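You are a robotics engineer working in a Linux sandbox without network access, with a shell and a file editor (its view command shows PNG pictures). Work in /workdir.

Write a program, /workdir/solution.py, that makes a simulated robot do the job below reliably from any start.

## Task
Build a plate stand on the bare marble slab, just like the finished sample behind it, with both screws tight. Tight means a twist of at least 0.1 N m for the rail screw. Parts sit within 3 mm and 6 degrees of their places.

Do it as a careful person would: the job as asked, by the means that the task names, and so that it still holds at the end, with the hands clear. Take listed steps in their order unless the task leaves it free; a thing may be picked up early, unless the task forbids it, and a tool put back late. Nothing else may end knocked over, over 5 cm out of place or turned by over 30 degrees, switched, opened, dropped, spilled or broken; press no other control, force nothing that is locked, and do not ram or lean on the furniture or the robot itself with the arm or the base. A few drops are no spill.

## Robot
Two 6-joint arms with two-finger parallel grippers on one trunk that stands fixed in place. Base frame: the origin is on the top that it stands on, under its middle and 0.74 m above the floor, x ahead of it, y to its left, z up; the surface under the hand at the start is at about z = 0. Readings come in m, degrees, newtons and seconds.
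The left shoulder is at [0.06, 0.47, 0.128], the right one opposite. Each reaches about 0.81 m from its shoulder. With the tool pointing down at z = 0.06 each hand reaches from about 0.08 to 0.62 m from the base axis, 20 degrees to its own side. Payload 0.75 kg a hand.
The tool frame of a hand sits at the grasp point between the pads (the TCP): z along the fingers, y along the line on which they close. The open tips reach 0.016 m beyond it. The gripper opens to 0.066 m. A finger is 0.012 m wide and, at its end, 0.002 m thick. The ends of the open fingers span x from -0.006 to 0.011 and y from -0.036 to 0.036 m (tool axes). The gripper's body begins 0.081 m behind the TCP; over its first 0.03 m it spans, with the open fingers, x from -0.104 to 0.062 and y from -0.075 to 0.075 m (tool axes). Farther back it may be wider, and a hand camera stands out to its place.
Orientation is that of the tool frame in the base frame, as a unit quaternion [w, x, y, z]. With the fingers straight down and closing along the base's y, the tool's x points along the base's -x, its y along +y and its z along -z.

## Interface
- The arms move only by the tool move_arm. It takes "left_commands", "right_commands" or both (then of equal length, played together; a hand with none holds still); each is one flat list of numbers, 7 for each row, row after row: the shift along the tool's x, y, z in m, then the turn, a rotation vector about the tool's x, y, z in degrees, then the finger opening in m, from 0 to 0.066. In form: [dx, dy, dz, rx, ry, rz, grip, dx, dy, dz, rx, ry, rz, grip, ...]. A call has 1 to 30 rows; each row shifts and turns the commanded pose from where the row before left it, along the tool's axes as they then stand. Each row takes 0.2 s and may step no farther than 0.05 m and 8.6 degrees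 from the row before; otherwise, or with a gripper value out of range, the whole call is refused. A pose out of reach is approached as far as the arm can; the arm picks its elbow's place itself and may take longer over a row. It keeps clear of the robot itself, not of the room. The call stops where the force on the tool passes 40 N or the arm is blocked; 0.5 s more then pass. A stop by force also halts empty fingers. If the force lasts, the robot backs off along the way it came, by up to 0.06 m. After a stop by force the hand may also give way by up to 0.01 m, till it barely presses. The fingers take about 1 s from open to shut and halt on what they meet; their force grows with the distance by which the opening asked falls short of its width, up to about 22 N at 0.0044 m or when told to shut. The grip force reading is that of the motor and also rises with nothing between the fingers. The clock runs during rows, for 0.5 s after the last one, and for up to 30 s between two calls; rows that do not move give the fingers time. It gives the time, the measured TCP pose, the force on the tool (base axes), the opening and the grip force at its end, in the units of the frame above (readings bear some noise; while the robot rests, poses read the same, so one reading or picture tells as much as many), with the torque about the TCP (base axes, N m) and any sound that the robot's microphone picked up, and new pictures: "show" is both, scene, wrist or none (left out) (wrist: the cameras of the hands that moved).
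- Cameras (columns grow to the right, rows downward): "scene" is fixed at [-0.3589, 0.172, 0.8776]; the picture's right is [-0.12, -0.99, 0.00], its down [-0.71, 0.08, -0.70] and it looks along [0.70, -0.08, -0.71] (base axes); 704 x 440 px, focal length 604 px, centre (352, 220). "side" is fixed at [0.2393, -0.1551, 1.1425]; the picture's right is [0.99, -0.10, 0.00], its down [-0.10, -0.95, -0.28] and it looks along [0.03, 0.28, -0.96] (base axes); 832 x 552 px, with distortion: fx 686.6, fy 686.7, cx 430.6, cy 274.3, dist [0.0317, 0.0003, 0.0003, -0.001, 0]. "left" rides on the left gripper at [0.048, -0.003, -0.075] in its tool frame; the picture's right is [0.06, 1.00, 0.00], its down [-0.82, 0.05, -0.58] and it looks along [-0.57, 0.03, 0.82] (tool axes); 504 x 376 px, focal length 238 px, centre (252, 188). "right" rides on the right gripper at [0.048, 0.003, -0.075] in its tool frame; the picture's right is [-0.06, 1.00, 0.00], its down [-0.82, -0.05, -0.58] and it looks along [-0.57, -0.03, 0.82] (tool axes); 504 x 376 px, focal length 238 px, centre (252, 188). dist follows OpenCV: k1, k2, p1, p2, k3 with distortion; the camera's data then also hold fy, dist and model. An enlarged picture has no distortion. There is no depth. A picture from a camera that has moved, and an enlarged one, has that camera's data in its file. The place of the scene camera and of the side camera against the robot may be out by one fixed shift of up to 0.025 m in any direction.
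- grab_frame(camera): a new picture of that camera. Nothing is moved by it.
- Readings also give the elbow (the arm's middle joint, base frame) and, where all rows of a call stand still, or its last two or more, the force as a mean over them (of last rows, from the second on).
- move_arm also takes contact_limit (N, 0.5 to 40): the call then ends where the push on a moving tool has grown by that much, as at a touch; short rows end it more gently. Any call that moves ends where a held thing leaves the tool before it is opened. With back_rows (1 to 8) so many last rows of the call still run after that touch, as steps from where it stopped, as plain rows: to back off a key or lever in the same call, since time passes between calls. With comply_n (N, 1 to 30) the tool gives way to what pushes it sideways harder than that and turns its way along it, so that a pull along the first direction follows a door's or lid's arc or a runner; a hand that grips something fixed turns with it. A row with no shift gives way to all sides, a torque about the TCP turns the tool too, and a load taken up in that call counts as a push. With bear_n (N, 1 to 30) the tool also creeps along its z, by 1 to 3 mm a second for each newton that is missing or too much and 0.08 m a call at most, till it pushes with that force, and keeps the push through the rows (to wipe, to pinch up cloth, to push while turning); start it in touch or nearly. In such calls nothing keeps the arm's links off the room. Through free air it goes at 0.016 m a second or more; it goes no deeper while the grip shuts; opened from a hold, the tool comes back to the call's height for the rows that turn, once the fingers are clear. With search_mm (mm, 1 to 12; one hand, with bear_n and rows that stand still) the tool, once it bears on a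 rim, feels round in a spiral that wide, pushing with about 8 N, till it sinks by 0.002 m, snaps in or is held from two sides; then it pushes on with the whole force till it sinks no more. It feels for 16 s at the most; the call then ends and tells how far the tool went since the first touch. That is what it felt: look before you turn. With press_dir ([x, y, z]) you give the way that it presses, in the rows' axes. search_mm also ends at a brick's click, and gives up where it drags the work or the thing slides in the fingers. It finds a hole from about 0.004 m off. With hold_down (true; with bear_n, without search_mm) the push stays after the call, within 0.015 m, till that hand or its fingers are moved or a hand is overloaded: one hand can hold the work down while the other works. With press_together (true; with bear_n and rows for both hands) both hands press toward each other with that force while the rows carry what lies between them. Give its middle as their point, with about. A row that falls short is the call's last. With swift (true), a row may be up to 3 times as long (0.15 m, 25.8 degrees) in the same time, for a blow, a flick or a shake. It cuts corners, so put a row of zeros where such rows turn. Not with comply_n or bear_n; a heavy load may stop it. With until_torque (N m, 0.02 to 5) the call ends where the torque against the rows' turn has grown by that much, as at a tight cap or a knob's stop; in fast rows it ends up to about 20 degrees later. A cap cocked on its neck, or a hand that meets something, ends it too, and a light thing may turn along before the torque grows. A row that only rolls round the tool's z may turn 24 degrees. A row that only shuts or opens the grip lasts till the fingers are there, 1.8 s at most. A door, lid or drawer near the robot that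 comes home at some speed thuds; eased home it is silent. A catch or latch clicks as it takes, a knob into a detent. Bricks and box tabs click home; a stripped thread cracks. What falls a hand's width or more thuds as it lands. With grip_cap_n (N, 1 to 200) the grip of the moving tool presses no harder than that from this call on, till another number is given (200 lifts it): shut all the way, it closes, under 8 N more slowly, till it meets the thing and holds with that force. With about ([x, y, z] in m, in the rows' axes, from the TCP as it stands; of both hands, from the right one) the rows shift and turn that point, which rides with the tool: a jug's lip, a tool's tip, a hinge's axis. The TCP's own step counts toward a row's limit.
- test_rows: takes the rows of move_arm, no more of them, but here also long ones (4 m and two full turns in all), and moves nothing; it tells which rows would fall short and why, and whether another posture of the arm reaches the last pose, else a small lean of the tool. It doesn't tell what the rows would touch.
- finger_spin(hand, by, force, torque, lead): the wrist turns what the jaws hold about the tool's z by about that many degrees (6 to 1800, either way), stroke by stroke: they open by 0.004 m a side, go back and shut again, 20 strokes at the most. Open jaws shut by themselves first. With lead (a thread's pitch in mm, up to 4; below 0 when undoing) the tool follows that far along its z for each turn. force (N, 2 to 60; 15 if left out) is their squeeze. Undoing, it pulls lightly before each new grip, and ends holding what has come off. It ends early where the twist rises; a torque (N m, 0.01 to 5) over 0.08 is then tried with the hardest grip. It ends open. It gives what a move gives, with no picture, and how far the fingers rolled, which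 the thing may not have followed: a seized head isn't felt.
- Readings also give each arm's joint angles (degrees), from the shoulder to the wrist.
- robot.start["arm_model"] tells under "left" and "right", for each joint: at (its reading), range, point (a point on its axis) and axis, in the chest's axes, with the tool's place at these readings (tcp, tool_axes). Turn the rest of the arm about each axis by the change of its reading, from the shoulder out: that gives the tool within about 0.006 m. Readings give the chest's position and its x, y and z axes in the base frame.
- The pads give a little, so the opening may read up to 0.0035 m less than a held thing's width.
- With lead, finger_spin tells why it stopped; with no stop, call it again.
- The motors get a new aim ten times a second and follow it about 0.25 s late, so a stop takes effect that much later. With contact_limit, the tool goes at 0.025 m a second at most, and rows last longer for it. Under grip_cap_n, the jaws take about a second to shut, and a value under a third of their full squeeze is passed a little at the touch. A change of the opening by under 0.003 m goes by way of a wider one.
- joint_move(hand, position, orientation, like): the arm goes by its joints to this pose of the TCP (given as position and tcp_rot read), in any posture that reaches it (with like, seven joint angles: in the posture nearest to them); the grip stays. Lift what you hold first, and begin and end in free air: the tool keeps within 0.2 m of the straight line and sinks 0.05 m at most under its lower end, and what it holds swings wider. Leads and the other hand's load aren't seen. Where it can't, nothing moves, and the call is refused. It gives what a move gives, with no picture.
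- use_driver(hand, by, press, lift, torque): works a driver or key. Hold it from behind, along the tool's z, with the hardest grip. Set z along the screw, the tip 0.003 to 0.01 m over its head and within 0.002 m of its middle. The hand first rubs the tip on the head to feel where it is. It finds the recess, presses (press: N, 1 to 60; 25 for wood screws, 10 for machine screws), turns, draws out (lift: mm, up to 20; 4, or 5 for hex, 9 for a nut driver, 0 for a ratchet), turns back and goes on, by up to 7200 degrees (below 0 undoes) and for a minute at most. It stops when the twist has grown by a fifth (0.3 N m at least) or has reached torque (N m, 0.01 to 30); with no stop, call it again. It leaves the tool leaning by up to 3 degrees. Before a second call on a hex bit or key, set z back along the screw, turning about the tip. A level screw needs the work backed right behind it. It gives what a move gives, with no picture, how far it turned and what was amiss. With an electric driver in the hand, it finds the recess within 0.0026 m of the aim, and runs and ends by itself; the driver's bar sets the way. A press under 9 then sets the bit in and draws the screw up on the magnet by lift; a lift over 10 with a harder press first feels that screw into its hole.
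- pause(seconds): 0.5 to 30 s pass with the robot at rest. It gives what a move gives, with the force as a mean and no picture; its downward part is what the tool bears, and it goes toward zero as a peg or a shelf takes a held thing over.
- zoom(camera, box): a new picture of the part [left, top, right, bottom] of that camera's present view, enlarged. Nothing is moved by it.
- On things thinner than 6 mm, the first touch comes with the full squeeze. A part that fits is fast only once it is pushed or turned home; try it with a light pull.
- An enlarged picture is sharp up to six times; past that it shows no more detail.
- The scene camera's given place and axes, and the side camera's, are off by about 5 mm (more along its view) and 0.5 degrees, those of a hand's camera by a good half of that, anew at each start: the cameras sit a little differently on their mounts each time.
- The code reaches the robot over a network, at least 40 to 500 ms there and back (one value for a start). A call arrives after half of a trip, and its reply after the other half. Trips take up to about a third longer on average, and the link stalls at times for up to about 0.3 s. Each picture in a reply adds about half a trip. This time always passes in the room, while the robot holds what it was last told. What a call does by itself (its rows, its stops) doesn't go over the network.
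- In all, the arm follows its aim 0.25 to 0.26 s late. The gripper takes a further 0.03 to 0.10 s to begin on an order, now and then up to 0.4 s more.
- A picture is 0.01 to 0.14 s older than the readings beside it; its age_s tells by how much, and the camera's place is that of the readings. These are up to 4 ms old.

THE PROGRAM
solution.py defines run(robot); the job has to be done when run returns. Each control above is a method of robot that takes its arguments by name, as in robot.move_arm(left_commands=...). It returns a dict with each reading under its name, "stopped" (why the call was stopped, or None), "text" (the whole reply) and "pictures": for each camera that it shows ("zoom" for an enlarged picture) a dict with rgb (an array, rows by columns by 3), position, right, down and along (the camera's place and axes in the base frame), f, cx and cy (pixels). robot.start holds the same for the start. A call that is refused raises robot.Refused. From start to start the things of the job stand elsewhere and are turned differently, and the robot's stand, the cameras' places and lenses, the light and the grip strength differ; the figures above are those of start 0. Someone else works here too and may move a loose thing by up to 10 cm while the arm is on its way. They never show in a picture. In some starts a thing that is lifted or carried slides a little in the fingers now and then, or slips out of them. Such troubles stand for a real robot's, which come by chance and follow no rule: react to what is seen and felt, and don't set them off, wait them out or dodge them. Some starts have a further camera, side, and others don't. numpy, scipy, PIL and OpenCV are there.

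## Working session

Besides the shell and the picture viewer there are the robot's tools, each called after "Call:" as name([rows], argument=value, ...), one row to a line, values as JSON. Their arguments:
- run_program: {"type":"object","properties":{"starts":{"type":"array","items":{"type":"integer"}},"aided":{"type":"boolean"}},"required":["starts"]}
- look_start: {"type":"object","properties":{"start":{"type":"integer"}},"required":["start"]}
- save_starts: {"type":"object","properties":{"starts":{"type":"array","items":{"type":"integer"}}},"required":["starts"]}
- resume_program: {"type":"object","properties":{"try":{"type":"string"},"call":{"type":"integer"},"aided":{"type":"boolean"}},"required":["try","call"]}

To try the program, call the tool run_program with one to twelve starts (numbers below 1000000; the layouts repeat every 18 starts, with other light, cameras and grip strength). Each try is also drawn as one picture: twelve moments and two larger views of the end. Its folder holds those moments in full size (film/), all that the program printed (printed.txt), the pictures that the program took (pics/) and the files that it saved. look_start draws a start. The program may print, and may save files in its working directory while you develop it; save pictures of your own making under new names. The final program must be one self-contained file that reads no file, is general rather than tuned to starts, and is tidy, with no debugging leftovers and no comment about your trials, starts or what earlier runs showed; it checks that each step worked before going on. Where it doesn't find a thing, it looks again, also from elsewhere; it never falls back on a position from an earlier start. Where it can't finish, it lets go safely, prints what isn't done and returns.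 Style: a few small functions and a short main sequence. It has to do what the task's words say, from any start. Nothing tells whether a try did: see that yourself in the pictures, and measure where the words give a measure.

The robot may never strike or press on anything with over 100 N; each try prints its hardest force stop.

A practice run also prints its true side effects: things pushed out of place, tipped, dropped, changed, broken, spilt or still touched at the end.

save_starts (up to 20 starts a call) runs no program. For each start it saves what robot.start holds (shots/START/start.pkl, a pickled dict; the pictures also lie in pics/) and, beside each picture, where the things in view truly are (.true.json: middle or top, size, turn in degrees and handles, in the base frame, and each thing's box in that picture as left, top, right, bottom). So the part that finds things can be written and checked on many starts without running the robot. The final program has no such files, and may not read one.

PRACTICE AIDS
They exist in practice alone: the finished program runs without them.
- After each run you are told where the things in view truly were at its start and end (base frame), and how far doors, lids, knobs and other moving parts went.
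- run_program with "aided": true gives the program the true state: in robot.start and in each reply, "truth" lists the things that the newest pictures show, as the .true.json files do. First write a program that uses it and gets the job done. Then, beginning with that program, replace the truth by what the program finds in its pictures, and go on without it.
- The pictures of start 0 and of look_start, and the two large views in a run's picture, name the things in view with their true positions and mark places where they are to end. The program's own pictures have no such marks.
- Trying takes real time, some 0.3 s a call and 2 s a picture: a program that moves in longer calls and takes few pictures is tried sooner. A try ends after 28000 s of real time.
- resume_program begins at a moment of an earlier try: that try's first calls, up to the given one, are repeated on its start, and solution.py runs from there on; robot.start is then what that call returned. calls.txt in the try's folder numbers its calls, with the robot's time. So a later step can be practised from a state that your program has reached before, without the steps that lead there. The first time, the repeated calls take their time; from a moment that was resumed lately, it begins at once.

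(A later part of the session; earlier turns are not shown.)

```bash
cd /workdir; cat src/c_things.py src/d_motion.py
```

```text
# ---------------------------------------------------------------- things

TABLE = SimpleNamespace(pose=np.eye(4), top=0.0)
ALL_ROUND = np.radians(np.arange(-180, 180, 15))


def cloud(low, high, step=0.005):
    """Points on the faces of a box."""
    sides = [np.linspace(a, b, int((b - a) / step) + 2) for a, b in zip(low, high)]
    points = np.stack(np.meshgrid(*sides), -1).reshape(-1, 3)
    return points[((points == low) | (points == high)).any(1)]


def solid(size, step=0.005):
    return cloud(np.multiply(size, (-0.5, -0.5, 0)), np.multiply(size, (0.5, 0.5, 1)), step)


def post(radius, height):
    rim = circle((0, 0, 0), radius, OTHER, int(radius / 0.001) + 3)[:, :3]
    return np.vstack([rim + (0, 0, z) for z in np.linspace(0, height, int(height / 0.005) + 2)])


def grip_at(point, pitch, depth=0.0):
    """A pose of the tool in a part's frame, facing its -y, that has the point between the pads."""
    return tool_pose(point, -90, pitch) @ shift(-PAD, 0, -depth)


class Thing:
    """Something to be seen and kept clear of. Its seat is its pose on its base: a thing, the arm or the table."""
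    base = seat = None
    sure, alias = 0.45, 0.0

    @property
    def pose(self):
        return self.base.pose @ self.seat

    @property
    def root(self):
        return self.base.root if isinstance(self.base, Thing) else self

    def settle(self, base, place):
        self.base, self.seat = base, inv(base.pose) @ place


class Slab(Thing):
    name, top, points = "slab", SLAB[2], solid(SLAB, 0.01)

    def edges(self, eye):
        ring = [facing(circle((0, RING_Y, z), radius, (LIGHT / 2 + COLD) * way, 32), eye, way * side)
                for radius, way in ((0.029, 1), (0.026, -1)) for z, side in ((self.top, 1), (0.025, -1))]
        inserts = [circle((x, RAIL_Y + RAIL_END, self.top), 0.0052, LIGHT + COLD / 2) for x in RAIL_X]
        return np.vstack([rectangle(SLAB, self.top, DARK), *ring, *inserts])


class Block(Thing):
    """The block that the pegs and screws stand in at first."""
    name, top, points = "block", 0.0215, cloud((-0.042, -0.13, 0), (0.042, 0.095, 0.022))
    yaws, alias = np.radians(np.arange(0, 360, 2)), 0.036

    def __init__(self):
        self.slots = []

    def stock(self, part, x, y):
        part.base, part.seat = self, shift(x, y, 0.006)
        self.slots.append((part, part.seat))
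        return part

    @property
    def marks(self):
        return [(*slot[:2, 3], part.length + slot[2, 3] - 0.001, part.radius, part.surround) if part.base is self
                else (*slot[:2, 3], self.top, part.shank, LIGHT) for part, slot in self.slots]

    def edges(self, eye):
        return np.vstack([moved(above(part.edges, slot, self.top), slot)(eye) if part.base is self
                          else circle((*slot[:2, 3], self.top), part.shank + 0.0007, LIGHT)
                          for part, slot in self.slots])


class Part(Thing):
    """A part of the stand. Its foot meets the rim of its place at the height entry over its home on its support."""
    spins, turns, askew = ALL_ROUND, ALL_ROUND, 0
    foot, swings, slender, vantage, placed = (0, 0, 0), False, False, None, False
    play = np.array([0.003, 0.0003, 0.003, 0.005, 0.05, 0.005])

    def __init__(self, support, home):
        self.support, self.home = support, home

    @property
    def height(self):
        return apply(inv(self.support.pose @ self.home) @ self.pose, self.foot)[2]


class Beaker(Part):
    name, width, gap, entry, sure = "beaker", 0.0487, OPEN, 0.008, 0.2
    points, yaws = post(0.025, 0.085), [0]
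    grips = [grip_at((0, 0, z), pitch) for z, pitch in ((0.05, 32), (0.05, 42), (0.06, 20))]
    marks = [(0, 0, z, 0.025, VIVID) for z in (0.085, 0.04, 0.001)]

    def edges(self, eye):
        wall = cylinder(eye, 0.0245, 0, 0.085, LIGHT / 2 + WARM, 0.0015)
        return np.vstack([wall[wall[:, 2] < 0.083], facing(circle((0, 0, 0.085), 0.025, DARK, 40), eye),
                          facing(circle((0, 0, 0.085), 0.025, OTHER, 40), eye, -1),
                          circle((0, 0, 0.085), 0.0218, LIGHT, 40)])


class Rail(Part):
    name, width, gap, entry, top, alias = "rail", 0.0216, 0.033, 0.014, RAIL[2], 0.038
    points, foot, swings, vantage = solid(RAIL), (0, -RAIL_END, 0), True, tool_pose((0, 0.085, 0.125), -90, 5)
    spins, turns, yaws = (0, np.pi), (0,), np.radians(np.arange(0, 180, 2))
    grips = [grip_at((0, y, 0.021 + abs(pitch) / 15000), pitch)
             for y in (0, 0.02, -0.02, 0.04, -0.04) for pitch in (12, 0, 25, -12, 40)]
    holes = [(y, 0.00515) for y in PEG_HOLES] + [(y, 0.0033) for y in (-RAIL_END, RAIL_END)]
    marks = [(0, y, RAIL[2], radius, LIGHT) for y, radius in holes]

    def edges(self, eye):
        return np.vstack([rectangle(RAIL, self.top, COLD), *(circle((0, y, self.top), r, WARM) for y, r in self.holes)])


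class Screw(Part):
    name, width, gap, entry = "screw", 0.0098, 0.022, 0.022
    length, radius, shank, surround = 0.032, 0.0055, 0.003, VIVID
    points, turns, vantage = post(0.0055, 0.032), (0,), tool_pose((0, 0, 0.062), -90)
    slender, play = True, np.array([0.0007, 0.0004, 0.0007, 0.03, 0.05, 0.005])
    grips = [grip_at((0, 0, 0.03), pitch, 0.012) for pitch in (0, 15, -15, 30)]

    def edges(self, eye):
        shank = cylinder(eye, 0.0031, 0, 0.028, VIVID + WARM, 0.0008, 0.001)
        shank = shank[shank[:, 2] < 0.028 - self.radius * (eye[2] - 0.028) / norm(eye[:2])]
        head = cylinder(eye, self.radius, 0.028, self.length, VIVID, 0.0008, 0.001)
        return shank if isinstance(self.base, Arm) else np.vstack([shank, head])


class Peg(Part):
    name, width, gap, entry = "peg", 0.0086, 0.024, 0.015
    radius, shank, surround = 0.005, 0.005, DARK
    slender, play = True, np.array([0.0007, 0.0003, 0.0007, 0.005, 0.05, 0.005])

    def __init__(self, support, home, length):
        super().__init__(support, home)
        self.length, self.points = length, post(self.radius, length)
        self.grips = [grip_at((0, 0, length - 0.015), pitch) for pitch in (25, 12, 0, 35, -15)]

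    def edges(self, eye):
        return cylinder(eye, self.radius, 0, self.length, OTHER, 0.002)


class Driver(Part):
    """The screwdriver. Its frame lies on the table under the place where it is gripped; axis is that of its tip."""
    name, width, gap, sure, hold = "screwdriver", 0.033, 0.064, 0.4, 0.162
    profile = np.array([(0, 1), (4, 2.5), (99, 2.5), (99.6, 7.1), (101.6, 9.9), (106.6, 13.1), (112.6, 13.5), (123, 12.2),
                        (135, 14.1), (150, 16.2), (195.7, 16.4), (200.7, 14.6), (204, 9.8), (205.5, 0)]).T / 1000
    axis = shift(0, -hold, 0.005) @ turn(0, 0.061 - np.pi / 2)
    points = apply(axis, np.vstack([post(0.003, 0.1), post(0.0155, 0.105) + (0, 0, 0.1)]))
    spins, askew, yaws = np.radians(np.arange(-30, 31, 5)), 30, np.radians(np.arange(0, 360, 4))
    grips = [grip_at((0, 0, 0.015), pitch, 0.007) for pitch in (42, 30)]
    marks = [(0, 0.029, 0.017, 0.016, DARK - VIVID / 2), (0, -0.053, 0.015, 0.013, DARK - VIVID / 2),
             (0, -0.018, 0.017, 0.016, LIGHT + VIVID)]

    def outline(self, eye):
        yellow = DARK + COLD
        bands = [lathed(eye, self.profile, *band) for band in (
            (0, 0.013, LIGHT, 0.001), (0.016, 0.098, VIVID), (0.1, 0.127, yellow, 0.001), (0.13, 0.187, VIVID),
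            (0.19, 0.2055, yellow, 0.001))]
        for z, way, outside in ((0.0145, -1, DARK), (0.128, 1, yellow), (0.1887, -1, yellow)):
            ring = facing(circle((0, 0, z), np.interp(z, *self.profile), outside, 32), eye)
            bands.append(edge(ring[:, :3], ring[:, 3:6], (0, 0, way), outside))
        return unhidden(np.vstack(bands), eye, self.profile)

    def edges(self, eye):
        return moved(self.outline, self.axis)(eye)


# ---------------------------------------------------------------- moving among the things

FINGER_SECTIONS = np.array([(-0.081, -0.03, 0.025, 0.043), (-0.04, -0.015, 0.02, 0.026), (-0.02, -0.008, 0.014, 0.016),
                            (0, -0.006, 0.011, 0.007), (TIP, -0.006, 0.011, 0.003)])
HAND_BODY = np.vstack([cloud((x0, -y, z0), (x1, y, z1), 0.012) for x0, x1, y, z0, z1 in (
    (-0.035, 0.025, 0.076, -0.11, -0.075), (0.02, 0.066, 0.016, -0.098, -0.066), (-0.105, 0, 0.028, -0.15, -0.081),
    (-0.035, 0.035, 0.04, -0.2, -0.11))])
ROBOT_BODY = np.vstack([post(0.05, 0.06), post(0.022, 0.17), post(0.1, 0.02) + SHOULDER * (1, 1, 0),
                        post(0.06, 0.1) + SHOULDER * (1, 1, 0)])
BEHIND_SLAB = np.vstack([cloud((x, -0.1, 0), (0.4, y, z), 0.01)
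                         for x, y, z in ((0.235, 0.22, 0.02), (0.255, 0.38, 0.06), (0.265, 0.22, 0.13))])
HIGH, LOW, NEAR_BY = 0.135, 0.065, 0.05


def hand_points(opening):
    levels = np.linspace(-0.081, TIP, 17)
    sections = zip(*(np.interp(levels, FINGER_SECTIONS[:, 0], column) for column in FINGER_SECTIONS.T))
    finger = np.array([(x, opening / 2 + y, z) for z, x0, x1, thick in sections
                       for x in np.linspace(x0, x1, 5) for y in np.linspace(0, thick, 3)])
    return np.vstack([finger, finger * (1, -1, 1), HAND_BODY])


def clearance(room, body, tools):
    """The least distance between a body that rides on the tool and the room, up to 2 cm."""
    points = np.vstack([apply(tool, body) for tool in tools])
    gap = room.query(points[points[:, 2] < 0.15], distance_upper_bound=0.02)[0].min(initial=0.02)
    return gap if points[:, 2].min() > 0 else 0.0


def reachable(tool):
    q = inverse(tool)
    return q is not None and q[2] > np.radians(34)


def within_reach(tool):
    """A pose, drawn toward the shoulder or away from it as far as is needed to reach it."""
    way = (SHOULDER - tool[:3, 3]) * [1, 1, 0]
    for part in sorted(np.arange(-0.6, 0.6, 0.01), key=abs):
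        if reachable(pose(part * way) @ tool):
            return pose(part * way) @ tool
    raise Trouble("a pose is out of reach")


def raised(tool, body, level):
    lack = level - apply(tool, body)[:, 2].min()
    return within_reach(shift(z=lack) @ tool) if lack > 0 else tool


def backed_off(tool, level):
    """A pose, drawn back along the fingers till their tips are at a level, and no less than NEAR_BY."""
    return tool @ shift(z=min(-NEAR_BY, TIP + (level - tool[2, 3]) / tool[2, 2]))


class Bench:
    """The things on the table, and the arm among them."""

    def __init__(self, arm):
        self.arm, self.slab, self.block = arm, Slab(), Block()
        self.beaker = Beaker(self.slab, shift(0, RING_Y, SLAB[2]))
        self.rails = [Rail(self.slab, shift(x, RAIL_Y, SLAB[2])) for x in RAIL_X[::-1]]
        self.driver, self.screws, self.pegs = Driver(None, None), [], []
        for rail, length, x in zip(self.rails, (0.105, 0.065), (0.024, -0.024)):
            self.screws.append(self.block.stock(Screw(rail, shift(0, RAIL_END, -0.002)), x, -0.112))
            self.pegs += [self.block.stock(Peg(rail, shift(0, y, 0.005), length), x, 0.036 * (2 - k))
                          for k, y in enumerate(PEG_HOLES)]
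        self.parts = [self.beaker, *self.rails, *self.screws, *self.pegs]

    @property
    def held(self):
        return next((part for part in (*self.parts, self.driver) if part.base is self.arm), None)

    def room(self, without=None):
        things = [thing for thing in (self.slab, self.block, self.driver, *self.parts)
                  if thing is not without and thing.root.base is TABLE]
        behind = [apply(self.slab.pose, BEHIND_SLAB)] if self.slab.base else []
        return cKDTree(np.vstack([ROBOT_BODY, *behind, *(apply(thing.pose, thing.points) for thing in things)]))

    def travel(self, tool, lowest=0.0):
        """Goes up, across and down to a pose, no higher than is needed to pass over everything."""
        arm, part, room = self.arm, self.held, self.room()
        body = (np.vstack([hand_points(part.width), apply(part.seat, part.points)]) if part
                else hand_points(max(arm.grip, arm.opening)))
        ways = []
        for level in np.arange(lowest, 0.19, 0.012):
            ends = [raised(end, body, level) for end in (arm.pose, tool)]
            path = [raised(step, body, level) for step in arm.sweep(*ends)]
            ways.append((min(clearance(room, body, path), 0.011), -level, path))
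            if ways[-1][0] > 0.01:
                break
        path = max(ways, key=lambda way: way[:2])[2]
        for leg in (straight(arm.pose, path[0]), path, straight(path[-1], tool)):
            if norm(to_vector(inv(arm.pose) @ leg[-1]) / np.repeat([0.003, 0.02], 3)) > 1:
                arm.follow(leg)

    def strain(self, room, body, tool, others):
        """How awkward a pose is to work at, with the other poses that go with it; infinite if it can't be done."""
        if not all(map(reachable, [tool, *others])):
            return np.inf
        q = np.array([inverse(each) for each in [tool, *others]])
        gap = clearance(room, body, [tool, *others])
        if gap < 0.0025 or abs(q - q[0]).max() > 1.2:
            return np.inf
        margin = np.minimum(q - JOINT_LOW, JOINT_HIGH - q).min()
        return (q[0, 3] / 0.8) ** 2 + (q[0, 5] / 2) ** 2 + 0.1 / (margin + 0.02) + (0.012 / gap) ** 2
```

```bash
cd /workdir; cat src/e_survey.py src/f_job.py
```

```text
# ---------------------------------------------------------------- calibrating on the slab, and finding the parts

LOOSE = np.repeat([0.03, 0.1], 3)
FLAT = np.array([0.006, 0.006, 0.001, 0.005, 0.005, 0.05])
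NEAR = np.array([0.002, 0.002, 0.001, 0.005, 0.005, 0.015])
SLAB_VIEWS = ((-90, 0, 0), (-75, 25, 0), (-60, 5, 22), (-50, 10, -25), (0, 0, 0), (20, 0, -20),
              (-125, 15, 10), (-165, 0, 15))
OVERVIEWS = [[tool_pose((x, y, 0.27), yaw) for y in ys] for x, yaw, ys in (
    (0.31, -90, (0.1, 0.25, 0.4, 0.55)), (0.22, -60, (0.15, 0.25, 0.35)), (0.42, -100, (0.2, 0.35, 0.5, 0.65)))]


def spot_slab(view):
    """Places where a view shows a pale, unwarm oblong of the slab's size."""
    area, cell, yaws = (-0.1, -0.45, 0.75, 0.45), 0.005, np.radians(np.arange(-40, 41, 4))
    drawn, valid = plan(view, 0.3 * np.log(view.bright + 0.01) - abs(view.vivid), SLAB[2], area, cell)
    scores = []
    for yaw in yaws:
        x, y = kernel_grid(0.2, cell, yaw)
        beyond = np.maximum(abs(x) - SLAB[0] / 2, abs(y) - SLAB[1] / 2)
        inside, cover = patch_mean(drawn, valid, beyond < 0)
        outside, _ = patch_mean(drawn, valid, (beyond > 0) & (beyond < 0.025))
        scores.append((inside - outside) * np.clip(cover / 0.7, 0, 1))
    return [place for _, place in peaks(scores, yaws, area, cell, 2, 0.12)]


def find_slab(bench):
    for place, yaw in (((0.3, 0.17, 0.26), -90), ((0.24, 0.14, 0.26), -60), ((0.36, 0.2, 0.26), -110)):
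        bench.travel(tool_pose(place, yaw), HIGH)
        view = bench.arm.look()
        fits = [Fit(view, bench.slab.edges, guess, LOOSE, (16, 16, 10, 6, 4, 2, 2)) for guess in spot_slab(view)]
        fits = [fit for fit in fits if fit.share > 0.6 and fit.count > 100]
        if fits:
            return min(fits, key=lambda fit: fit.pose[0, 3])
    raise Trouble("the slab was not found")


def calibrate(arm, fits, nominal):
    """Finds the joint offsets, camera mount and lean of the stand that bring all sightings of the slab to agree."""
    spread = np.r_[[0.01] * 2, [0.06] * 3, [0.003] * 3, [0.005] * 3, 0.004, 0.01, 0.01, 1, 1, 1]
    floor = np.diag(np.repeat([1.5e-4, 5e-4], 3) ** 2)
    weights = [np.linalg.cholesky(inv(fit.doubt + floor)).T for fit in fits]

    def errors(x):
        arm.offsets, arm.mount = np.r_[0, x[:5]], nominal @ from_vector(x[5:11])
        arm.stand = pose(SHOULDER) @ from_vector([0, 0, *x[11:14], 0]) @ pose(-SHOULDER)
        back = inv(on_table(*x[14:]))
        return np.concatenate([w @ to_vector(back @ fit.pose) for w, fit in zip(weights, fits)] + [x / spread])

    start = np.r_[np.zeros(14), fits[-1].pose[:2, 3], heading(fits[-1].pose)]
    result = least_squares(errors, start, x_scale=np.minimum(spread, 0.03), max_nfev=6)
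    result = least_squares(errors, result.x, x_scale=np.minimum(spread, 0.03), loss="cauchy", f_scale=2, max_nfev=6)
    misfit = np.sqrt(np.mean(errors(result.x) ** 2))
    return on_table(*result.x[14:]), misfit


def study_slab(bench):
    """Looks at the bare slab from many sides and calibrates the arm on it."""
    arm, nominal = bench.arm, bench.arm.mount
    for _ in range(3):
        fits = [find_slab(bench)]
        slab, misfit = calibrate(arm, fits, nominal)
        for yaw, pitch, roll in SLAB_VIEWS:
            ahead = 0.08 * abs(np.sin(np.radians(yaw)))
            bench.travel(within_reach(slab @ tool_pose((0, 0.02, 0.02), yaw, pitch, roll) @ shift(ahead, 0, -0.19)), HIGH)
            fit = Fit(arm.look(), bench.slab.edges, slab, LOOSE, (16, 10, 6, 4, 2, 2))
            if fit.share > 0.6:
                fits.append(fit)
                slab, misfit = calibrate(arm, fits, nominal)
        if len(fits) >= len(SLAB_VIEWS) - 1 and misfit < 1.5:
            return bench.slab.settle(TABLE, slab)
    raise Trouble("the views of the slab do not agree")


def levelled(place):
    return on_table(*place[:2, 3], heading(place))


def refit(bench, view, thing, spread=NEAR, shifts=(0,)):
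    """Corrects the place of a thing, with all that it stands on, from a view; tells whether it was seen there."""
    root = thing.root
    view = view.without(apply(part.pose, part.points) for part in bench.parts
                        if part is not thing and part.root.base and (part.root is not thing or thing is bench.slab))
    guess = levelled(root.seat) @ inv(root.seat) @ thing.pose
    fit = max((Fit(view, thing.edges, guess @ shift(0, y), spread) for y in shifts), key=lambda f: f.count * f.share)
    seen = fit.share > (0.35 if thing is bench.block else 0.45) and fit.count > 25
    if seen:
        root.seat = fit.pose @ inv(thing.pose) @ root.seat
    return seen


def is_free(bench, place, thing):
    """Whether a place is neither the sample's nor that of another thing of the same kind."""
    x, y, _ = apply(inv(bench.slab.pose), place[:3, 3])
    twins = [part for part in bench.parts if part.name == thing.name and part.root.base is TABLE]
    return not (x > 0.24 and y < 0.22) and all(abs(apply(inv(twin.pose), place[:3, 3])[:2] / (0.02, 0.2)).max() > 1
                                               for twin in twins)


def survey(bench, things):
    """Finds things on the table, looking from one row of places and then from others."""
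    for tools in OVERVIEWS:
        views = []
        for tool in tools:
            bench.arm.grip = OPEN
            bench.travel(within_reach(tool), HIGH)
            views.append(bench.arm.look())
        for thing in (thing for thing in things if not thing.base):
            for score, guess in spot(views, thing.marks, thing.yaws, 8):
                fit = max((Fit(view, thing.edges, guess, FLAT, (4, 3, 2, 2)) for view in views), key=lambda f: f.count)
                if score > thing.sure and fit.share > 0.4 and is_free(bench, guess, thing):
                    thing.settle(TABLE, levelled(fit.pose))
                    break
        if all(thing.base for thing in things):
            return
    raise Trouble("not found: " + ", ".join(thing.name for thing in things if not thing.base))


# ---------------------------------------------------------------- taking a part

IN_HOLE = np.array([0.0008, 0.0008, 0.002, 0.04, 0.04, 0.02])


def sight(part, view, spread=IN_HOLE):
    """Corrects a part's seat on its base from a view; tells whether it was seen there."""
    fit = Fit(view, above(part.edges, part.seat, part.base.top), part.pose, spread, (8, 6, 4, 2, 2))
    if fit.share > 0.38:
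        part.settle(part.base, fit.pose)
    return fit.share > 0.38


def placing(bench, part, grip, room):
    """The least awkward way to hold a part at its home with a grip: (strain, turn about its axis)."""
    body, options = hand_points(part.gap), []
    for angle in part.turns:
        tool = part.support.pose @ part.home @ turn(2, angle) @ grip
        others = [tool @ shift(z=-NEAR_BY), shift(z=part.entry + 0.03) @ tool]
        options.append((bench.strain(room, body, tool, others), angle))
    return min(options)


def choose_grip(bench, part):
    """The turn about its axis and the grip that make both taking and placing a part least awkward."""
    room, body, options = bench.room(without=part), hand_points(part.gap), []
    for rank, grip in enumerate(part.grips):
        later = (placing(bench, part, grip, room)[0] if part.support else 0) + 0.15 * rank
        for spin in part.spins if later < np.inf else ():
            tool = part.pose @ turn(2, spin) @ grip
            others = [tool @ shift(z=-NEAR_BY), tool @ shift(z=-NEAR_BY / 2), shift(z=0.03) @ tool]
            options.append((later + part.askew * spin**2 + bench.strain(room, body, tool, others), spin, rank, [others[0], tool, others[2]]))
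    for strain, spin, rank, tools in sorted(options, key=lambda option: option[0])[:40]:
        if strain < np.inf and bench.arm.can_reach(tools):
            return turn(2, spin), part.grips[rank]
    raise Trouble("the hand can't get at the " + part.name)


def locate(bench, part):
    """Corrects the place of a loose part from a new picture."""
    view, root = bench.arm.look(), part.root
    seen = refit(bench, view, root, FLAT, root.alias * np.array([0, 1, -1]))
    if seen and root is not part and part.name != "screw":
        seen = sight(part, view)
    if not seen:
        root.base = None
        raise Trouble("the " + part.name + " is not where it was")


def fetch(bench, part):
    """Takes up a part, after looking at it from afar and from near by."""
    arm = bench.arm
    if not part.root.base:
        survey(bench, [part.root])
    spin, grip = choose_grip(bench, part)

    def grasp():
        return part.pose @ spin @ grip

    arm.grip = OPEN
    bench.travel(within_reach(backed_off(grasp(), HIGH)), HIGH - 0.02)
    locate(bench, part)
    if norm(arm.pose[:3, 3] - grasp()[:3, 3]) > NEAR_BY + 0.025:
        arm.grip = part.gap + 0.015 if part.gap < 0.05 else OPEN
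        arm.move(grasp() @ shift(z=-NEAR_BY))
        locate(bench, part)
    arm.fingers(part.gap)
    arm.move(grasp() @ shift(z=-0.02), 0.6)
    arm.move(grasp(), 0.3)
    if norm(arm.miss(grasp(), (0, 0, 0))) > 0.0045:
        raise Trouble("the fingers met something beside the " + part.name)
    arm.fingers(0)
    if abs(arm.opening - part.width) > 0.002:
        raise Trouble("the fingers missed the " + part.name)
    part.settle(arm, part.pose @ spin)
    part.seat = pose(apply(part.seat, grip[:3, 3]) * (1, 0, 1)) @ inv(grip)
    arm.move(shift(z=0.025) @ arm.pose, 0.25, free=False)


# ---------------------------------------------------------------- putting it in its place

def inspect(part, view):
    """Finds how a part sits in the fingers, in which it may have swung; tells whether it was seen."""
    seats = [shift(PAD) @ turn(1, angle) @ shift(-PAD) @ part.seat for angle in (0, 0.07, -0.07, 0.15, -0.15)]
    model = above(part.edges, inv(part.support.pose) @ part.pose, part.support.top) if part.support else part.edges
    fit, seat = max(((Fit(view, moved(model, seat), view.arm.pose, part.play), seat) for seat in seats),
                    key=lambda pair: pair[0].count)
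    if fit.share > 0.35:
        part.settle(view.arm, fit.pose @ seat)
    return fit.share > 0.35


def lower(arm, part, target):
    """Lowers a part step by step till it is home or meets something; tells whether it has gone in."""
    arm.move(target(part.entry + 0.005), 0.4)
    for step, height in enumerate(np.linspace(part.entry - 0.005, -0.001, int(part.entry / 0.006) + 1)):
        arm.move(target(height), 0.2, free=False)
        if part.swings and step == 0:
            inspect(part, arm.look())
        if part.height > height + 0.0028:
            break
    return part.height < part.entry - 0.005


def insert(bench, part):
    """Brings the held part into its place, trying a little farther round each time that it lands on the rim."""
    arm, nudge = bench.arm, np.eye(4)
    angle = placing(bench, part, inv(part.seat), bench.room())[1]

    def target(height):
        return part.support.pose @ part.home @ shift(z=height) @ nudge @ turn(2, angle) @ inv(part.seat)

    if part.swings:
        bench.travel(within_reach(part.support.pose @ part.home @ part.vantage), LOW)
        refit(bench, arm.look(), part.support)
    bench.travel(target(part.entry + 0.022), LOW)
    for attempt in range(16):
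        view = arm.look()
        refit(bench, view, part.support)
        if not inspect(part, arm.zoom(view, part.pose[:3, 3]) if part.name == "screw" else view):
            raise Trouble("the " + part.name + " is not seen in the fingers")
        nudge = turn(2, 2.4 * attempt) @ shift(0.0004 * np.sqrt(max(attempt - 1, 0))) @ turn(2, -2.4 * attempt)
        if lower(arm, part, target):
            return
        if part.slender and abs(part.height - part.entry) > 0.002:
            part.seat = part.seat @ shift(z=part.entry - part.height)
        arm.move(shift(z=0.015) @ arm.pose, 0.4)
    raise Trouble("the " + part.name + " does not go into its place")


def survey_home(bench, part):
    arm = bench.arm
    if part.vantage is not None:
        arm.grip = OPEN
        bench.travel(within_reach(part.support.pose @ part.home @ part.vantage))
    view = arm.look()
    refit(bench, view, part.support)
    return view


def check(bench, part):
    """Looks at a part that was put in its place; gives how it stands relative to its home."""
    if not sight(part, survey_home(bench, part), np.maximum(IN_HOLE, 0.002)):
        raise Trouble("the " + part.name + " is not seen in its place")
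    return inv(part.home) @ part.seat


def release(bench, part):
    """Lets go of a part and looks whether it is home."""
    arm = bench.arm
    arm.fingers(part.gap)
    part.base, part.seat = part.support, part.home
    arm.move(arm.pose @ shift(z=-0.02), 0.4, free=False)
    arm.grip = min(OPEN, part.gap + 0.015)
    arm.move(arm.pose @ shift(z=0.02 - NEAR_BY))
    if norm(check(bench, part)[:3, 3]) > 0.003:
        raise Trouble("the " + part.name + " is not home")
    part.placed = True


# ---------------------------------------------------------------- the job

def back_off(bench):
    """Gets the hand into free air after something went wrong."""
    arm, part = bench.arm, bench.held
    if part and arm.opening < part.width - 0.003:
        part.base = part = None
    if not part:
        arm.fingers(min(OPEN, arm.opening + 0.012))
    arm.move(shift(z=0.03) @ arm.pose, 0.4, free=False)
    arm.anchor()


def mount(bench, part):
    """Takes a part to its place, going back over a step that did not work."""
    for tries_left in range(3, -1, -1):
        try:
            if not part.placed and part.base is not bench.arm:
                fetch(bench, part)
            if not part.placed:
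                insert(bench, part)
                release(bench, part)
            return
        except Trouble as trouble:
            if not tries_left:
                raise
            print("Trying again:", trouble)
            back_off(bench)


def run(robot):
    try:
        park_right_arm(robot)
        bench = Bench(Arm(robot))
        study_slab(bench)
        survey(bench, [bench.beaker, *bench.rails, bench.block])
        for part in bench.parts:
            mount(bench, part)
        bench.travel(OVERVIEWS[0][2], HIGH)
    except Trouble as trouble:
        print("Not done:", trouble)
```

```bash
cd /workdir; cat tmp/dev.py tmp/e7.py tmp/e8.py tmp/e9.py tmp/e6.py tmp/mkst.py tmp/build.sh tmp/ed.py tmp/show.py tmp/last.py
```

```text
# ======== development tracing
import pickle, time, traceback
np.set_printoptions(suppress=True, linewidth=220, precision=1)
DEV = SimpleNamespace(calls=0, log=[], fits=[], states={}, trace=open('trace.txt', 'w'), truth=[], bench=None, stats=[], tag='', taps=0, first=0, stack=[])
def T(*a): print(DEV.calls, *a, file=DEV.trace, flush=True)
def mm(v): return (np.array(v) * 1000).round(1)
def vec(M): e = to_vector(M); return np.r_[e[:3] * 1000, np.degrees(e[3:])].round(1)
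class Spy:
    def __init__(s, robot):
        s.r = robot; s.start = robot.start; s.Refused = robot.Refused; DEV.truth = robot.start.get('truth', [])
    def __getattr__(s, name):
        def call(**k):
            try: r = getattr(s.r, name)(**k)
            except Exception as e:
                T('REFUSED', name, e); raise
            DEV.calls += 1
            if r.get('truth'): DEV.truth = r['truth']
            DEV.log.append((name, k, {a: b for a, b in r.items() if a != 'pictures'}))
            extra = [l for l in r['text'].split('\n') if not l.startswith(('clock', 'left_', 'right_', 'chest', 'left joints allow', 'every row'))]
            if extra: T('   !', name, ' / '.join(extra)[:260], 'F', r.get('left_ft_force'))
            return r
        return call
def nearest(part):
    c = [t for t in DEV.truth if part.name in t['name'].split()[-1]]
    if not c or not DEV.bench.slab.base or part.root.base is None: return ''
    p = apply(DEV.W, part.pose[:3, 3]); t = min(c, key=lambda t: norm(np.array(t['centre'][:2]) - p[:2]))
    return 'true %s z%s tilt %s yaw %s' % (mm(t['centre'][:2]), mm(t['foot_top_z']), t['tilt'], t['yaw'])
def save_state(b):
    things = [b.slab, b.block, *b.parts, b.driver]; a = b.arm
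    code = lambda base: None if base is None else 'T' if base is TABLE else 'A' if base is a else things.index(base)
    DEV.states[DEV.calls] = dict(arm={k: np.array(getattr(a, k)).tolist() for k in ('offsets', 'mount', 'stand', 'trim', 'aim', 'grip')}, W=DEV.W.tolist(),
                                 things=[(code(t.base), None if t.seat is None else t.seat.tolist(), getattr(t, 'placed', False)) for t in things])
def wrap(name, before=None, after=None, owner=None):
    f = getattr(owner, name) if owner else globals()[name]
    def g(*a, **k):
        if before: before(*a, **k)
        DEV.stack.append(name)
        try: r = f(*a, **k)
        except Trouble as e:
            if not hasattr(e, 'told'): e.told = 1; T('TROUBLE in', name, ':', e); DEV.stats.append('!%d' % DEV.calls)
            raise
        finally: DEV.stack.pop()
        if after: after(r, *a, **k)
        return r
    setattr(owner, name, g) if owner else globals().__setitem__(name, g)
def fit_done(r, fit, view, model, guess, *a, **k):
    DEV.fits.append(dict(call=view.call, where='/'.join(DEV.stack[-2:]), edges=np.float32(model(inv(fit.placed)[:3, 3])), clear=np.packbits(view.clear) if 'refit' in DEV.stack[-1:] else None, placed=fit.placed, count=fit.count, share=fit.share, guess=inv(view.camera) @ guess))
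    DEV.last = fit
def view_made(r, view, arm, picture): view.call = DEV.calls; DEV.log[-1][2]['view'] = dict(camera=view.camera, f=view.f, centre=view.centre, mount=arm.mount, opening=arm.opening, q=arm.q)
def slab_known(r, b):
    DEV.bench = b; a = b.arm; DEV.W = np.eye(4); T('calibrated', np.degrees(a.offsets), vec(b.slab.pose), 'misfit %.2f n %d' % DEV.misfit)
def surveyed(r, b, things):
    T('survey', *['%s %s' % (t.name, vec(t.pose)[[0, 1, 5]]) for t in things])
    c = [t for t in DEV.truth if t['name'] == 'rail screw']
    if len(things) > 1 and c: DEV.W = shift(*(0.35, 0) if np.mean([t['centre'][0] for t in c]) > 0.15 else (0.25, 0.05 * (c[0]['centre'][1] > 0.14))) @ inv(b.slab.pose)
def mounting(b, part): DEV.bench = b; save_state(b); DEV.taps = 0; T('=== mount', part.name, b.parts.index(part))
def moved_arm(r, arm, tool, *a, **k):
    p = DEV.bench and DEV.bench.held
    if p and DEV.stack[-1:] == ['lower']:
        H = inv(p.support.pose @ p.home); T('     to', mm(apply(H @ tool @ p.seat, p.foot) - p.foot), 'at', mm(apply(H @ p.pose, p.foot) - p.foot), 'F', arm.reply['left_ft_force'], 'op', mm(arm.opening))
def lowered(r, arm, part, target): DEV.taps += 1; T('   lower', r, mm(part.height))
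def refitted(r, b, view, thing, *a):
    f = max(DEV.fits[-(3 if len(a) > 1 else 1):], key=lambda f: f['count'])
    T('   refit', thing.name, r, f['count'], '%.2f' % f['share'], vec(inv(f['guess']) @ f['placed']))
def inspecting(part, view): DEV.seat = part.seat
def inspected(r, part, view):
    f = max([f for f in DEV.fits if f['call'] == view.call and 'inspect' in f['where']], key=lambda f: f['count'])
    T('   in hand', r, f['count'], '%.2f' % f['share'], vec(inv(DEV.seat) @ part.seat), mm(part.seat[:3, 3]), nearest(part))
def sighted(r, part, view, *a): T('   sight', r, DEV.last.count, '%.2f' % DEV.last.share, vec(inv(part.home) @ part.seat if part.base is part.support else part.seat), nearest(part))
def chosen(r, b, part): T('   grip', [k for k, G in enumerate(part.grips) if G is r[1]], 'spin %.0f' % np.degrees(heading(r[0])), 'q', np.degrees(inverse(part.pose @ r[0] @ r[1])))
wrap('__init__', after=fit_done, owner=Fit); wrap('__init__', after=view_made, owner=View)
wrap('calibrate', after=lambda r, arm, fits, n: setattr(DEV, 'misfit', (r[1], len(fits))))
wrap('study_slab', after=slab_known); wrap('survey', after=surveyed)
wrap('mount', mounting, lambda r, b, p: DEV.stats.append(p.name[0] + str(DEV.taps)))
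wrap('lower', after=lowered); wrap('refit', after=refitted); wrap('inspect', inspecting, inspected); wrap('sight', after=sighted); wrap('move', after=moved_arm, owner=Arm); wrap('check')
wrap('choose_grip', after=chosen)
wrap('locate')
wrap('fetch', after=lambda r, b, p: T('   holding op', mm(b.arm.opening), b.arm.reply['left_gripper_force']))
wrap('insert'); wrap('release'); wrap('back_off')
real_run = run
def resumed(robot):
    arm = Arm.__new__(Arm); arm.robot, arm.anchored = robot, True
    for k, v in ST['arm'].items(): setattr(arm, k, np.array(v) if k != 'grip' else v)
    arm.take(robot.start); b = Bench(arm); things = [b.slab, b.block, *b.parts, b.driver]; DEV.W = np.array(ST['W']); DEV.bench = b
    for t, (base, seat, placed) in zip(things, ST['things']):
        t.base = None if base is None else TABLE if base == 'T' else arm if base == 'A' else things[base]
        t.seat = None if seat is None else np.array(seat); t.placed = placed
    return b
def run(robot):
    t0 = time.time(); robot = Spy(robot)
    try: experiment(robot) if 'experiment' in globals() else real_run(robot)
    except Exception: T(traceback.format_exc()); print(traceback.format_exc()[-400:])
    print(' '.join(DEV.stats), '| %d calls %.0f s' % (DEV.calls, time.time() - t0))
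    pickle.dump(dict(log=DEV.log, fits=DEV.fits, states=DEV.states), open('log.pkl', 'wb'))
def experiment(robot):
    park_right_arm(robot); bench = Bench(Arm(robot)); arm = bench.arm
    study_slab(bench); survey(bench, [bench.beaker, *bench.rails, bench.block])
    for part in bench.parts[:5]: mount(bench, part)
    arm.grip = OPEN; S = bench.slab.pose
    for p, yaw, pitch in (((0.15, 0.0, 0.15), -90, 0), ((0.15, -0.08, 0.14), -90, -10), ((0.15, 0.08, 0.14), -90, 0), ((0.13, -0.03, 0.14), -40, 0), ((0.12, -0.03, 0.14), -10, 10), ((0.15, -0.06, 0.15), -130, 0)):
        try: bench.travel(within_reach(S @ tool_pose(p, yaw, pitch)), HIGH - 0.02)
        except Trouble as e: print(e); continue
        v = arm.look()
        for y in (0.03, -0.05, -0.13): arm.zoom(v, apply(S, (0.15, y, 0.016)))
    bench.travel(S @ tool_pose((0.1, 0.1, 0.17), -90), HIGH); save_state(bench); T('END')
def tip_of(driver):
    A = driver.seat @ driver.axis
    return A[:3, 3], np.arctan2(A[0, 2], -A[2, 2])
def tell(b, what):
    tip, lean = tip_of(b.driver); A = b.driver.seat @ b.driver.axis
    T('  ', what, 'tip', mm(tip), 'lean %.1f' % np.degrees(lean), 'at z=5:', mm(tip + A[:3, 2] * (0.005 - tip[2]) / A[2, 2]), 'op', mm(b.arm.opening), 'F', b.arm.reply['left_ft_force'])
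def swing(bench, goal):
    arm, driver = bench.arm, bench.driver
    tip, lean = tip_of(driver)
    length = (tip[2] - 0.005) / np.cos(lean); pivot = tip + length * np.array([np.sin(lean), 0, -np.cos(lean)])
    if goal is None: goal = np.arcsin(pivot[0] / length)
    way = np.sign(lean - goal)
    def tool(angle, back=0.0):
        return bench.slab.pose @ shift(way * (0.0285 - back) - length * np.sin(angle), 0.095, 0.026 + length * np.cos(angle)) @ tool_pose((0, 0, 0), 0) @ pose(-pivot)
    bench.travel(tool(lean, 0.02))
    arm.move(tool(lean), 0.3, free=False)
    arm.follow([tool(a) for a in np.linspace(lean, goal, 12)], 0.3, free=False)
    driver.seat = pose(pivot) @ turn(1, goal - lean).T @ pose(-pivot) @ driver.seat
    arm.move(tool(goal, 0.02), 0.3, free=False)
def experiment(robot):
    b = resumed(robot); arm, driver = b.arm, b.driver; S = b.slab.pose; views = []
    for y in (0.16, 0.04):
        b.travel(within_reach(S @ tool_pose((0.15, y, 0.17), -90)), HIGH); views.append(arm.look())
    fit = max((Fit(v, driver.edges, g, FLAT, (8, 6, 4, 3, 2, 2)) for s, g in spot(views, driver.marks, driver.yaws, 3) for v in views), key=lambda f: f.count)
    driver.settle(TABLE, levelled(fit.pose)); T('driver', vec(driver.pose), fit.share)
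    fetch(b, driver); tell(b, 'gripped')
    inspect(driver, arm.look()); tell(b, 'lifted')
    b.travel(S @ tool_pose((-0.08, 0.095, 0.2), 0)); inspect(driver, arm.look()); tell(b, 'carried'); robot.grab_frame(camera='scene')
    for k in range(3):
        swing(b, None); tell(b, 'expected'); v = arm.look(); inspect(driver, v); tell(b, 'swung')
        inspect(driver, arm.zoom(v, apply(driver.pose @ driver.axis, (0, 0, 0.07)))); tell(b, 'zoom'); robot.grab_frame(camera='scene')
        if abs(tip_of(driver)[0][0]) < 0.001: break
    save_state(b)
def experiment(robot):
    b = resumed(robot); arm, driver = b.arm, b.driver; S = b.slab.pose
    tip = np.array([-0.0032, -0.0049, 0.170]); screw = b.screws[0]
    arm.move(shift(z=0.04) @ arm.pose, 0.5)
    # over bare table
    b.travel(S @ tool_pose((0.12, 0.13, 0.2), -45)); v = arm.look(); arm.zoom(v, apply(arm.pose, tip))
    def over(h): return tool_pose(apply(screw.support.pose @ screw.home, (0, 0, 0.032 + h)), -45) @ pose(-tip)
    b.travel(over(0.03)); v = arm.look(); refit(b, v, screw.support); arm.zoom(v, apply(arm.pose, tip))
    arm.move(over(0.006), 0.3); v = arm.look(); arm.zoom(v, apply(arm.pose, tip)); T('miss', mm(arm.miss(over(0.006), tip)), arm.reply['left_ft_force'], nearest(screw))
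    save_state(b)
    for k in range(2):
        r = robot.use_driver(hand='left', by=3000, press=10, lift=4, torque=0.15); arm.take(r); T('clock', r['clock'], 'miss', mm(arm.miss(over(0), tip)), 'q', np.degrees(arm.q), 'op', r['left_opening'], r['left_wrist_torque'], r['stopped']); print(r['text'][-600:])
        r = robot.grab_frame(camera='left'); v = View(arm, r['pictures']['left']); T(nearest(screw)); arm.zoom(v, apply(arm.pose, tip)); robot.grab_frame(camera='scene')
def pressed(arm, tool, f):
    q = arm.joints(tool); axes, points = joint_axes(q); p = forward(q)[:3, 3]
    tau = (np.cross(p - points, [0, 0, -f]) * axes).sum(1)
    sag, fr = joint_lag(q)
    return q + sag + np.radians([0.2, 0.145, 0.14, 0.5, 0.5, 0.5]) * tau + fr * np.clip(tau / 0.3, -1, 1)
def experiment(robot):
    park_right_arm(robot); bench = Bench(Arm(robot)); arm = bench.arm
    study_slab(bench); survey(bench, [bench.beaker, *bench.rails, bench.block])
    out = []
    for step, angle in ((24, 200), (4, 48)):
        for lim in (0.02, 0.04, 0.06, 0.02, 0.04, 0.06):
            bench.travel(tool_pose((0.36, 0.2, 0.22), -42 + angle / 2), HIGH); q0 = arm.q[5]
            arm.roll(angle, step, until_torque=lim); out.append('%d/%.2f:%.0f' % (angle, lim, np.degrees(q0 - arm.q[5])))
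            if not arm.anchored: arm.anchor()
    print('air', *out)
    for screw in bench.screws:
        spin, grip = choose_grip(bench, screw); grasp = lambda: screw.pose @ spin @ grip
        arm.grip = OPEN; bench.travel(within_reach(backed_off(grasp(), HIGH)), HIGH - 0.02); locate(bench, screw)
        arm.fingers(screw.gap); arm.move(grasp() @ shift(z=-0.02), 0.6); arm.move(grasp() @ shift(z=-0.001), 0.3); F0 = arm.reply['left_ft_force'][2]
        arm.fingers(0); start = arm.pose; out = ['F0 %.1f grip %.1f op %.1f |' % (F0, arm.reply['left_gripper_force'], arm.opening * 1000)]
        for f in range(4, 46, 3):
            aim = pressed(arm, start, f)
            try: arm.play([(arm.aim + aim) / 2, aim, aim, aim, aim])
            except Trouble as e: out.append('stop'); break
            dz = (arm.pose - start)[2, 3] * 1000
            out.append('%d:%.1fN/%.1f' % (f, arm.reply['left_ft_force'][2], dz))
            if dz < -7: break
        print(*out, 'op %.1f' % (arm.opening * 1000))
        arm.move(arm.pose, free=False); arm.fingers(screw.gap); arm.move(shift(z=0.05) @ arm.pose); arm.anchor()
import sys,pickle
run,call=sys.argv[1:3]; S=pickle.load(open(f'runs/{run}/log.pkl','rb'))['states']
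call=int(call) if call!='last' else max(S); open('tmp/st_now.py','w').write('ST = '+repr(S[call])+'\n'); print(run,'call',call,'of',sorted(S))
#!/bin/bash
cd /workdir; cat src/[a-y]_*.py "$@" > solution.py; python3 -m py_compile solution.py
def sub(f,a,b,n=1):
    s=open(f).read(); assert a in s,(f,a); open(f,'w').write(s.replace(a,b) if n==0 else s.replace(a,b,n))
def cut(f,a,b,new=''):
    s=open(f).read(); i=s.index(a); j=s.index(b,i) if b else len(s); open(f,'w').write(s[:i]+new+s[j:])
A,B,C,D,E,F='src/a_base.py','src/b_vision.py','src/c_things.py','src/d_motion.py','src/e_survey.py','src/f_job.py'
#!/usr/bin/env python3
"""show.py RUN cols scale call[:where][@x,y,w] ... -> tmp/a.png with the best fit of each kind in these calls"""
import sys,pickle,glob,numpy as np,cv2
exec(open('/workdir/tmp/off.py').read().split('def load(')[0])
def vec(M): e=to_vector(M); return np.r_[e[:3]*1000,np.degrees(e[3:])].round(2)
def view_of(run,d,call,base=0):
    f=sorted(glob.glob(f'/workdir/runs/{run}/pics/*_left.png')+glob.glob(f'/workdir/runs/{run}/pics/*_zoom.png'),key=lambda n:int(n.split('/')[-1].split('_')[0])); calls=[i+1 for i,l in enumerate(d['log']) if 'view' in l[2]]
    f=f[len(f)-len(calls)+calls.index(call)]
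    m=d['log'][call-1][2]['view']; rgb=cv2.imread(f)[:,:,::-1]
    arm=SimpleNamespace(q=m['q'],opening=m['opening'],mount=m['mount'],pose=m['camera']@inv(m['mount'])); arm.tool_at=lambda q:arm.pose
    v=View(arm,dict(rgb=rgb,f=m['f'],cx=m['centre'][0]+.5,cy=m['centre'][1]+.5)); v.raw=rgb; return v
exec('def draw'+open('/workdir/tmp/off.py').read().split('def draw')[1].split('def commands')[0])
if __name__=='__main__':
    ims=[]; run=sys.argv[1]; k0=float(sys.argv[3])
    for a in sys.argv[4:]:
        if '/' in a: run,a=a.split('/')
        run=glob.glob(f'/workdir/runs/{run}*')[0].split('/')[-1]
        d=pickle.load(open(f'/workdir/runs/{run}/log.pkl','rb'))
        a,_,box=a.partition('@'); call,_,where=a.partition(':'); call=int(call); v=view_of(run,d,call); best={}
        k=k0
        if box: x,y,w=map(int,box.split(',')); k=k0*504/w
        for f in d['fits']:
            if f['call']==call and where in f['where'] and f['count']>=best.get(f['where'],f)['count']: best[f['where']]=f
        im=draw(v,k=k,gamma=.85)
        c0=v.clear
        for f in best.values():
            v.clear=c0 if f.get('clear') is None else np.unpackbits(f['clear'])[:c0.size].reshape(c0.shape); im=draw(v,f['placed'],lambda e:f['edges'],k=k,im=im)
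        if box: im=im[max(0,int((y-w*.373)*k)):int((y+w*.373)*k),max(0,int((x-w/2)*k)):int((x+w/2)*k)].copy()
        cv2.putText(im,run[:3]+' '+str(call),(4,16),0,.6,(0,255,255),2); ims.append(im)
    sheet(ims,int(sys.argv[2]))
import cv2,glob,sys,numpy as np
run=glob.glob('/workdir/runs/'+sys.argv[1]+'*')[0]; f=sorted(glob.glob(run+'/pics/*.png'),key=lambda n:int(n.split('/')[-1].split('_')[0]))
pick=[int(a) for a in sys.argv[3:]] or range(len(f)); print(len(f),[f[k].split('/')[-1] for k in pick]); ims=[cv2.imread(f[k]) for k in pick]
ims=[i if i.shape[1]==504 else i[30:406,100:604] for i in ims]; cols=int(sys.argv[2])
exec(open('/workdir/tmp/show.py').read().split("if __name__")[0]); sheet(ims,cols)
```

```bash
cd /workdir; ls runs | tail -20; ls runs/029_start7 runs/029_start7/pics; cat runs/029_start7/trace.txt | cut -c1-400; cat runs/029_start7/printed.txt | tail -40; python3 tmp/last.py 029 3
```

```text
023_start0
023_start13
023_start2
023_start4
023_start7
023_start9
024_start0
024_start2
024_start4
025_start2
025_start4
026_start0
026_start13
026_start2
026_start4
026_start7
026_start9
027_start7
028_start7
029_start7
runs/029_start7:
calls.txt
film
film.png
log.pkl
pics
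printed.txt
solution.py
trace.txt

runs/029_start7/pics:
303_scene.json
303_scene.png
306_left.json
306_left.png
307_zoom.json
307_zoom.png
309_left.json
309_left.png
310_zoom.json
310_zoom.png
312_left.json
312_left.png
313_zoom.json
313_zoom.png
316_left.json
316_left.png
317_zoom.json
317_zoom.png
318_scene.json
318_scene.png
321_left.json
321_left.png
322_zoom.json
322_zoom.png
323_scene.json
323_scene.png
4    ! zoom 2.51 times; it has an f, cx and cy of its own F None
6    refit rail True 71 0.87 [ 0.  -0.   0.1 -0.   0.  -0.3]
7    ! zoom 2.51 times; it has an f, cx and cy of its own F None
10    ! zoom 2.51 times; it has an f, cx and cy of its own F None
10 miss [-1.  -0.7 -0.1] [9.8, -10.0, 3.4] true [392. 134.] z[16. 48.] tilt 0 yaw -90.0
11    ! use_driver turned: 0.0 / stopped: the bit has slid off the head F [-0.3, 1.8, -5.0]
11 clock 404.1 miss [ 64.4 -26.4   8.2] q [ 54.   -0.9 104.8 -25.6  49.3  21.8] op 0.0332 [-0.12, -0.1, -0.12] the bit has slid off the head
12    ! grab_frame taken F None
12 true [392. 134.] z[16. 48.] tilt 0 yaw -89.0
13    ! zoom 2.51 times; it has an f, cx and cy of its own F None
14    ! grab_frame taken F None
15    ! use_driver turned: 0.0 / stopped: the bit has slid off the head F [2.3, -1.4, -2.8]
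15 clock 427.9 miss [ 79.4 -80.7   4.3] q [ 40.5  -3.5 125.8  54.7   9.9 -64.7] op 0.0332 [-0.01, 0.12, -0.03] the bit has slid off the head
16    ! grab_frame taken F None
16 true [392. 134.] z[16. 48.] tilt 0 yaw -89.0
17    ! zoom 2.51 times; it has an f, cx and cy of its own F None
18    ! grab_frame taken F None
]
left_opening: 0.0332
left_gripper_force: 29.0
left_joint angles: [54.0, -0.9, 0.0, 104.8, -25.6, 49.3, 21.8]
left_elbow: [0.0922, 0.426, 0.4291]
right_position: [0.3296, -0.4499, 0.2566]
right_tcp_rot: [-0.008, 0.0, 1.0, -0.001]
right_ft_force: [0.7, 0.4, -0.1]
right_wrist_torque: [-0.06, 0.02, 0.01]
right_opening: 0.066
right_gripper_force: 0.0
right_joint angles: [4.3, -16.0, 0.0, 101.5, 0.0, 95.4, 4.3]
right_elbow: [0.034, -0.4719, 0.433]
chest position: [0.0002, 0.0, 0.1281]
chest axes: [[1.0, 0.0, 0.0], [0.0, 1.0, 0.0], [0.0, 0.0, 1.0]]
turned: 0.0
stopped: the bit has slid off the head
3]
left_opening: 0.0332
left_gripper_force: 28.4
left_joint angles: [40.5, -3.4, 0.0, 125.8, 54.7, 9.9, -64.7]
left_elbow: [0.0921, 0.4429, 0.431]
right_position: [0.3296, -0.4499, 0.2566]
right_tcp_rot: [-0.008, 0.0, 1.0, -0.001]
right_ft_force: [0.0, -0.1, -0.2]
right_wrist_torque: [0.0, 0.03, -0.04]
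right_opening: 0.066
right_gripper_force: 0.0
right_joint angles: [4.3, -16.0, 0.0, 101.5, 0.0, 95.4, 4.3]
right_elbow: [0.034, -0.4719, 0.433]
chest position: [0.0002, 0.0, 0.1281]
chest axes: [[1.0, 0.0, 0.0], [0.0, 1.0, 0.0], [0.0, 0.0, 1.0]]
turned: 0.0
stopped: the bit has slid off the head
 | 18 calls 61 s
13 ['303_scene.png', '306_left.png', '307_zoom.png', '309_left.png', '310_zoom.png', '312_left.png', '313_zoom.png', '316_left.png', '317_zoom.png', '318_scene.png', '321_left.png', '322_zoom.png', '323_scene.png']
```

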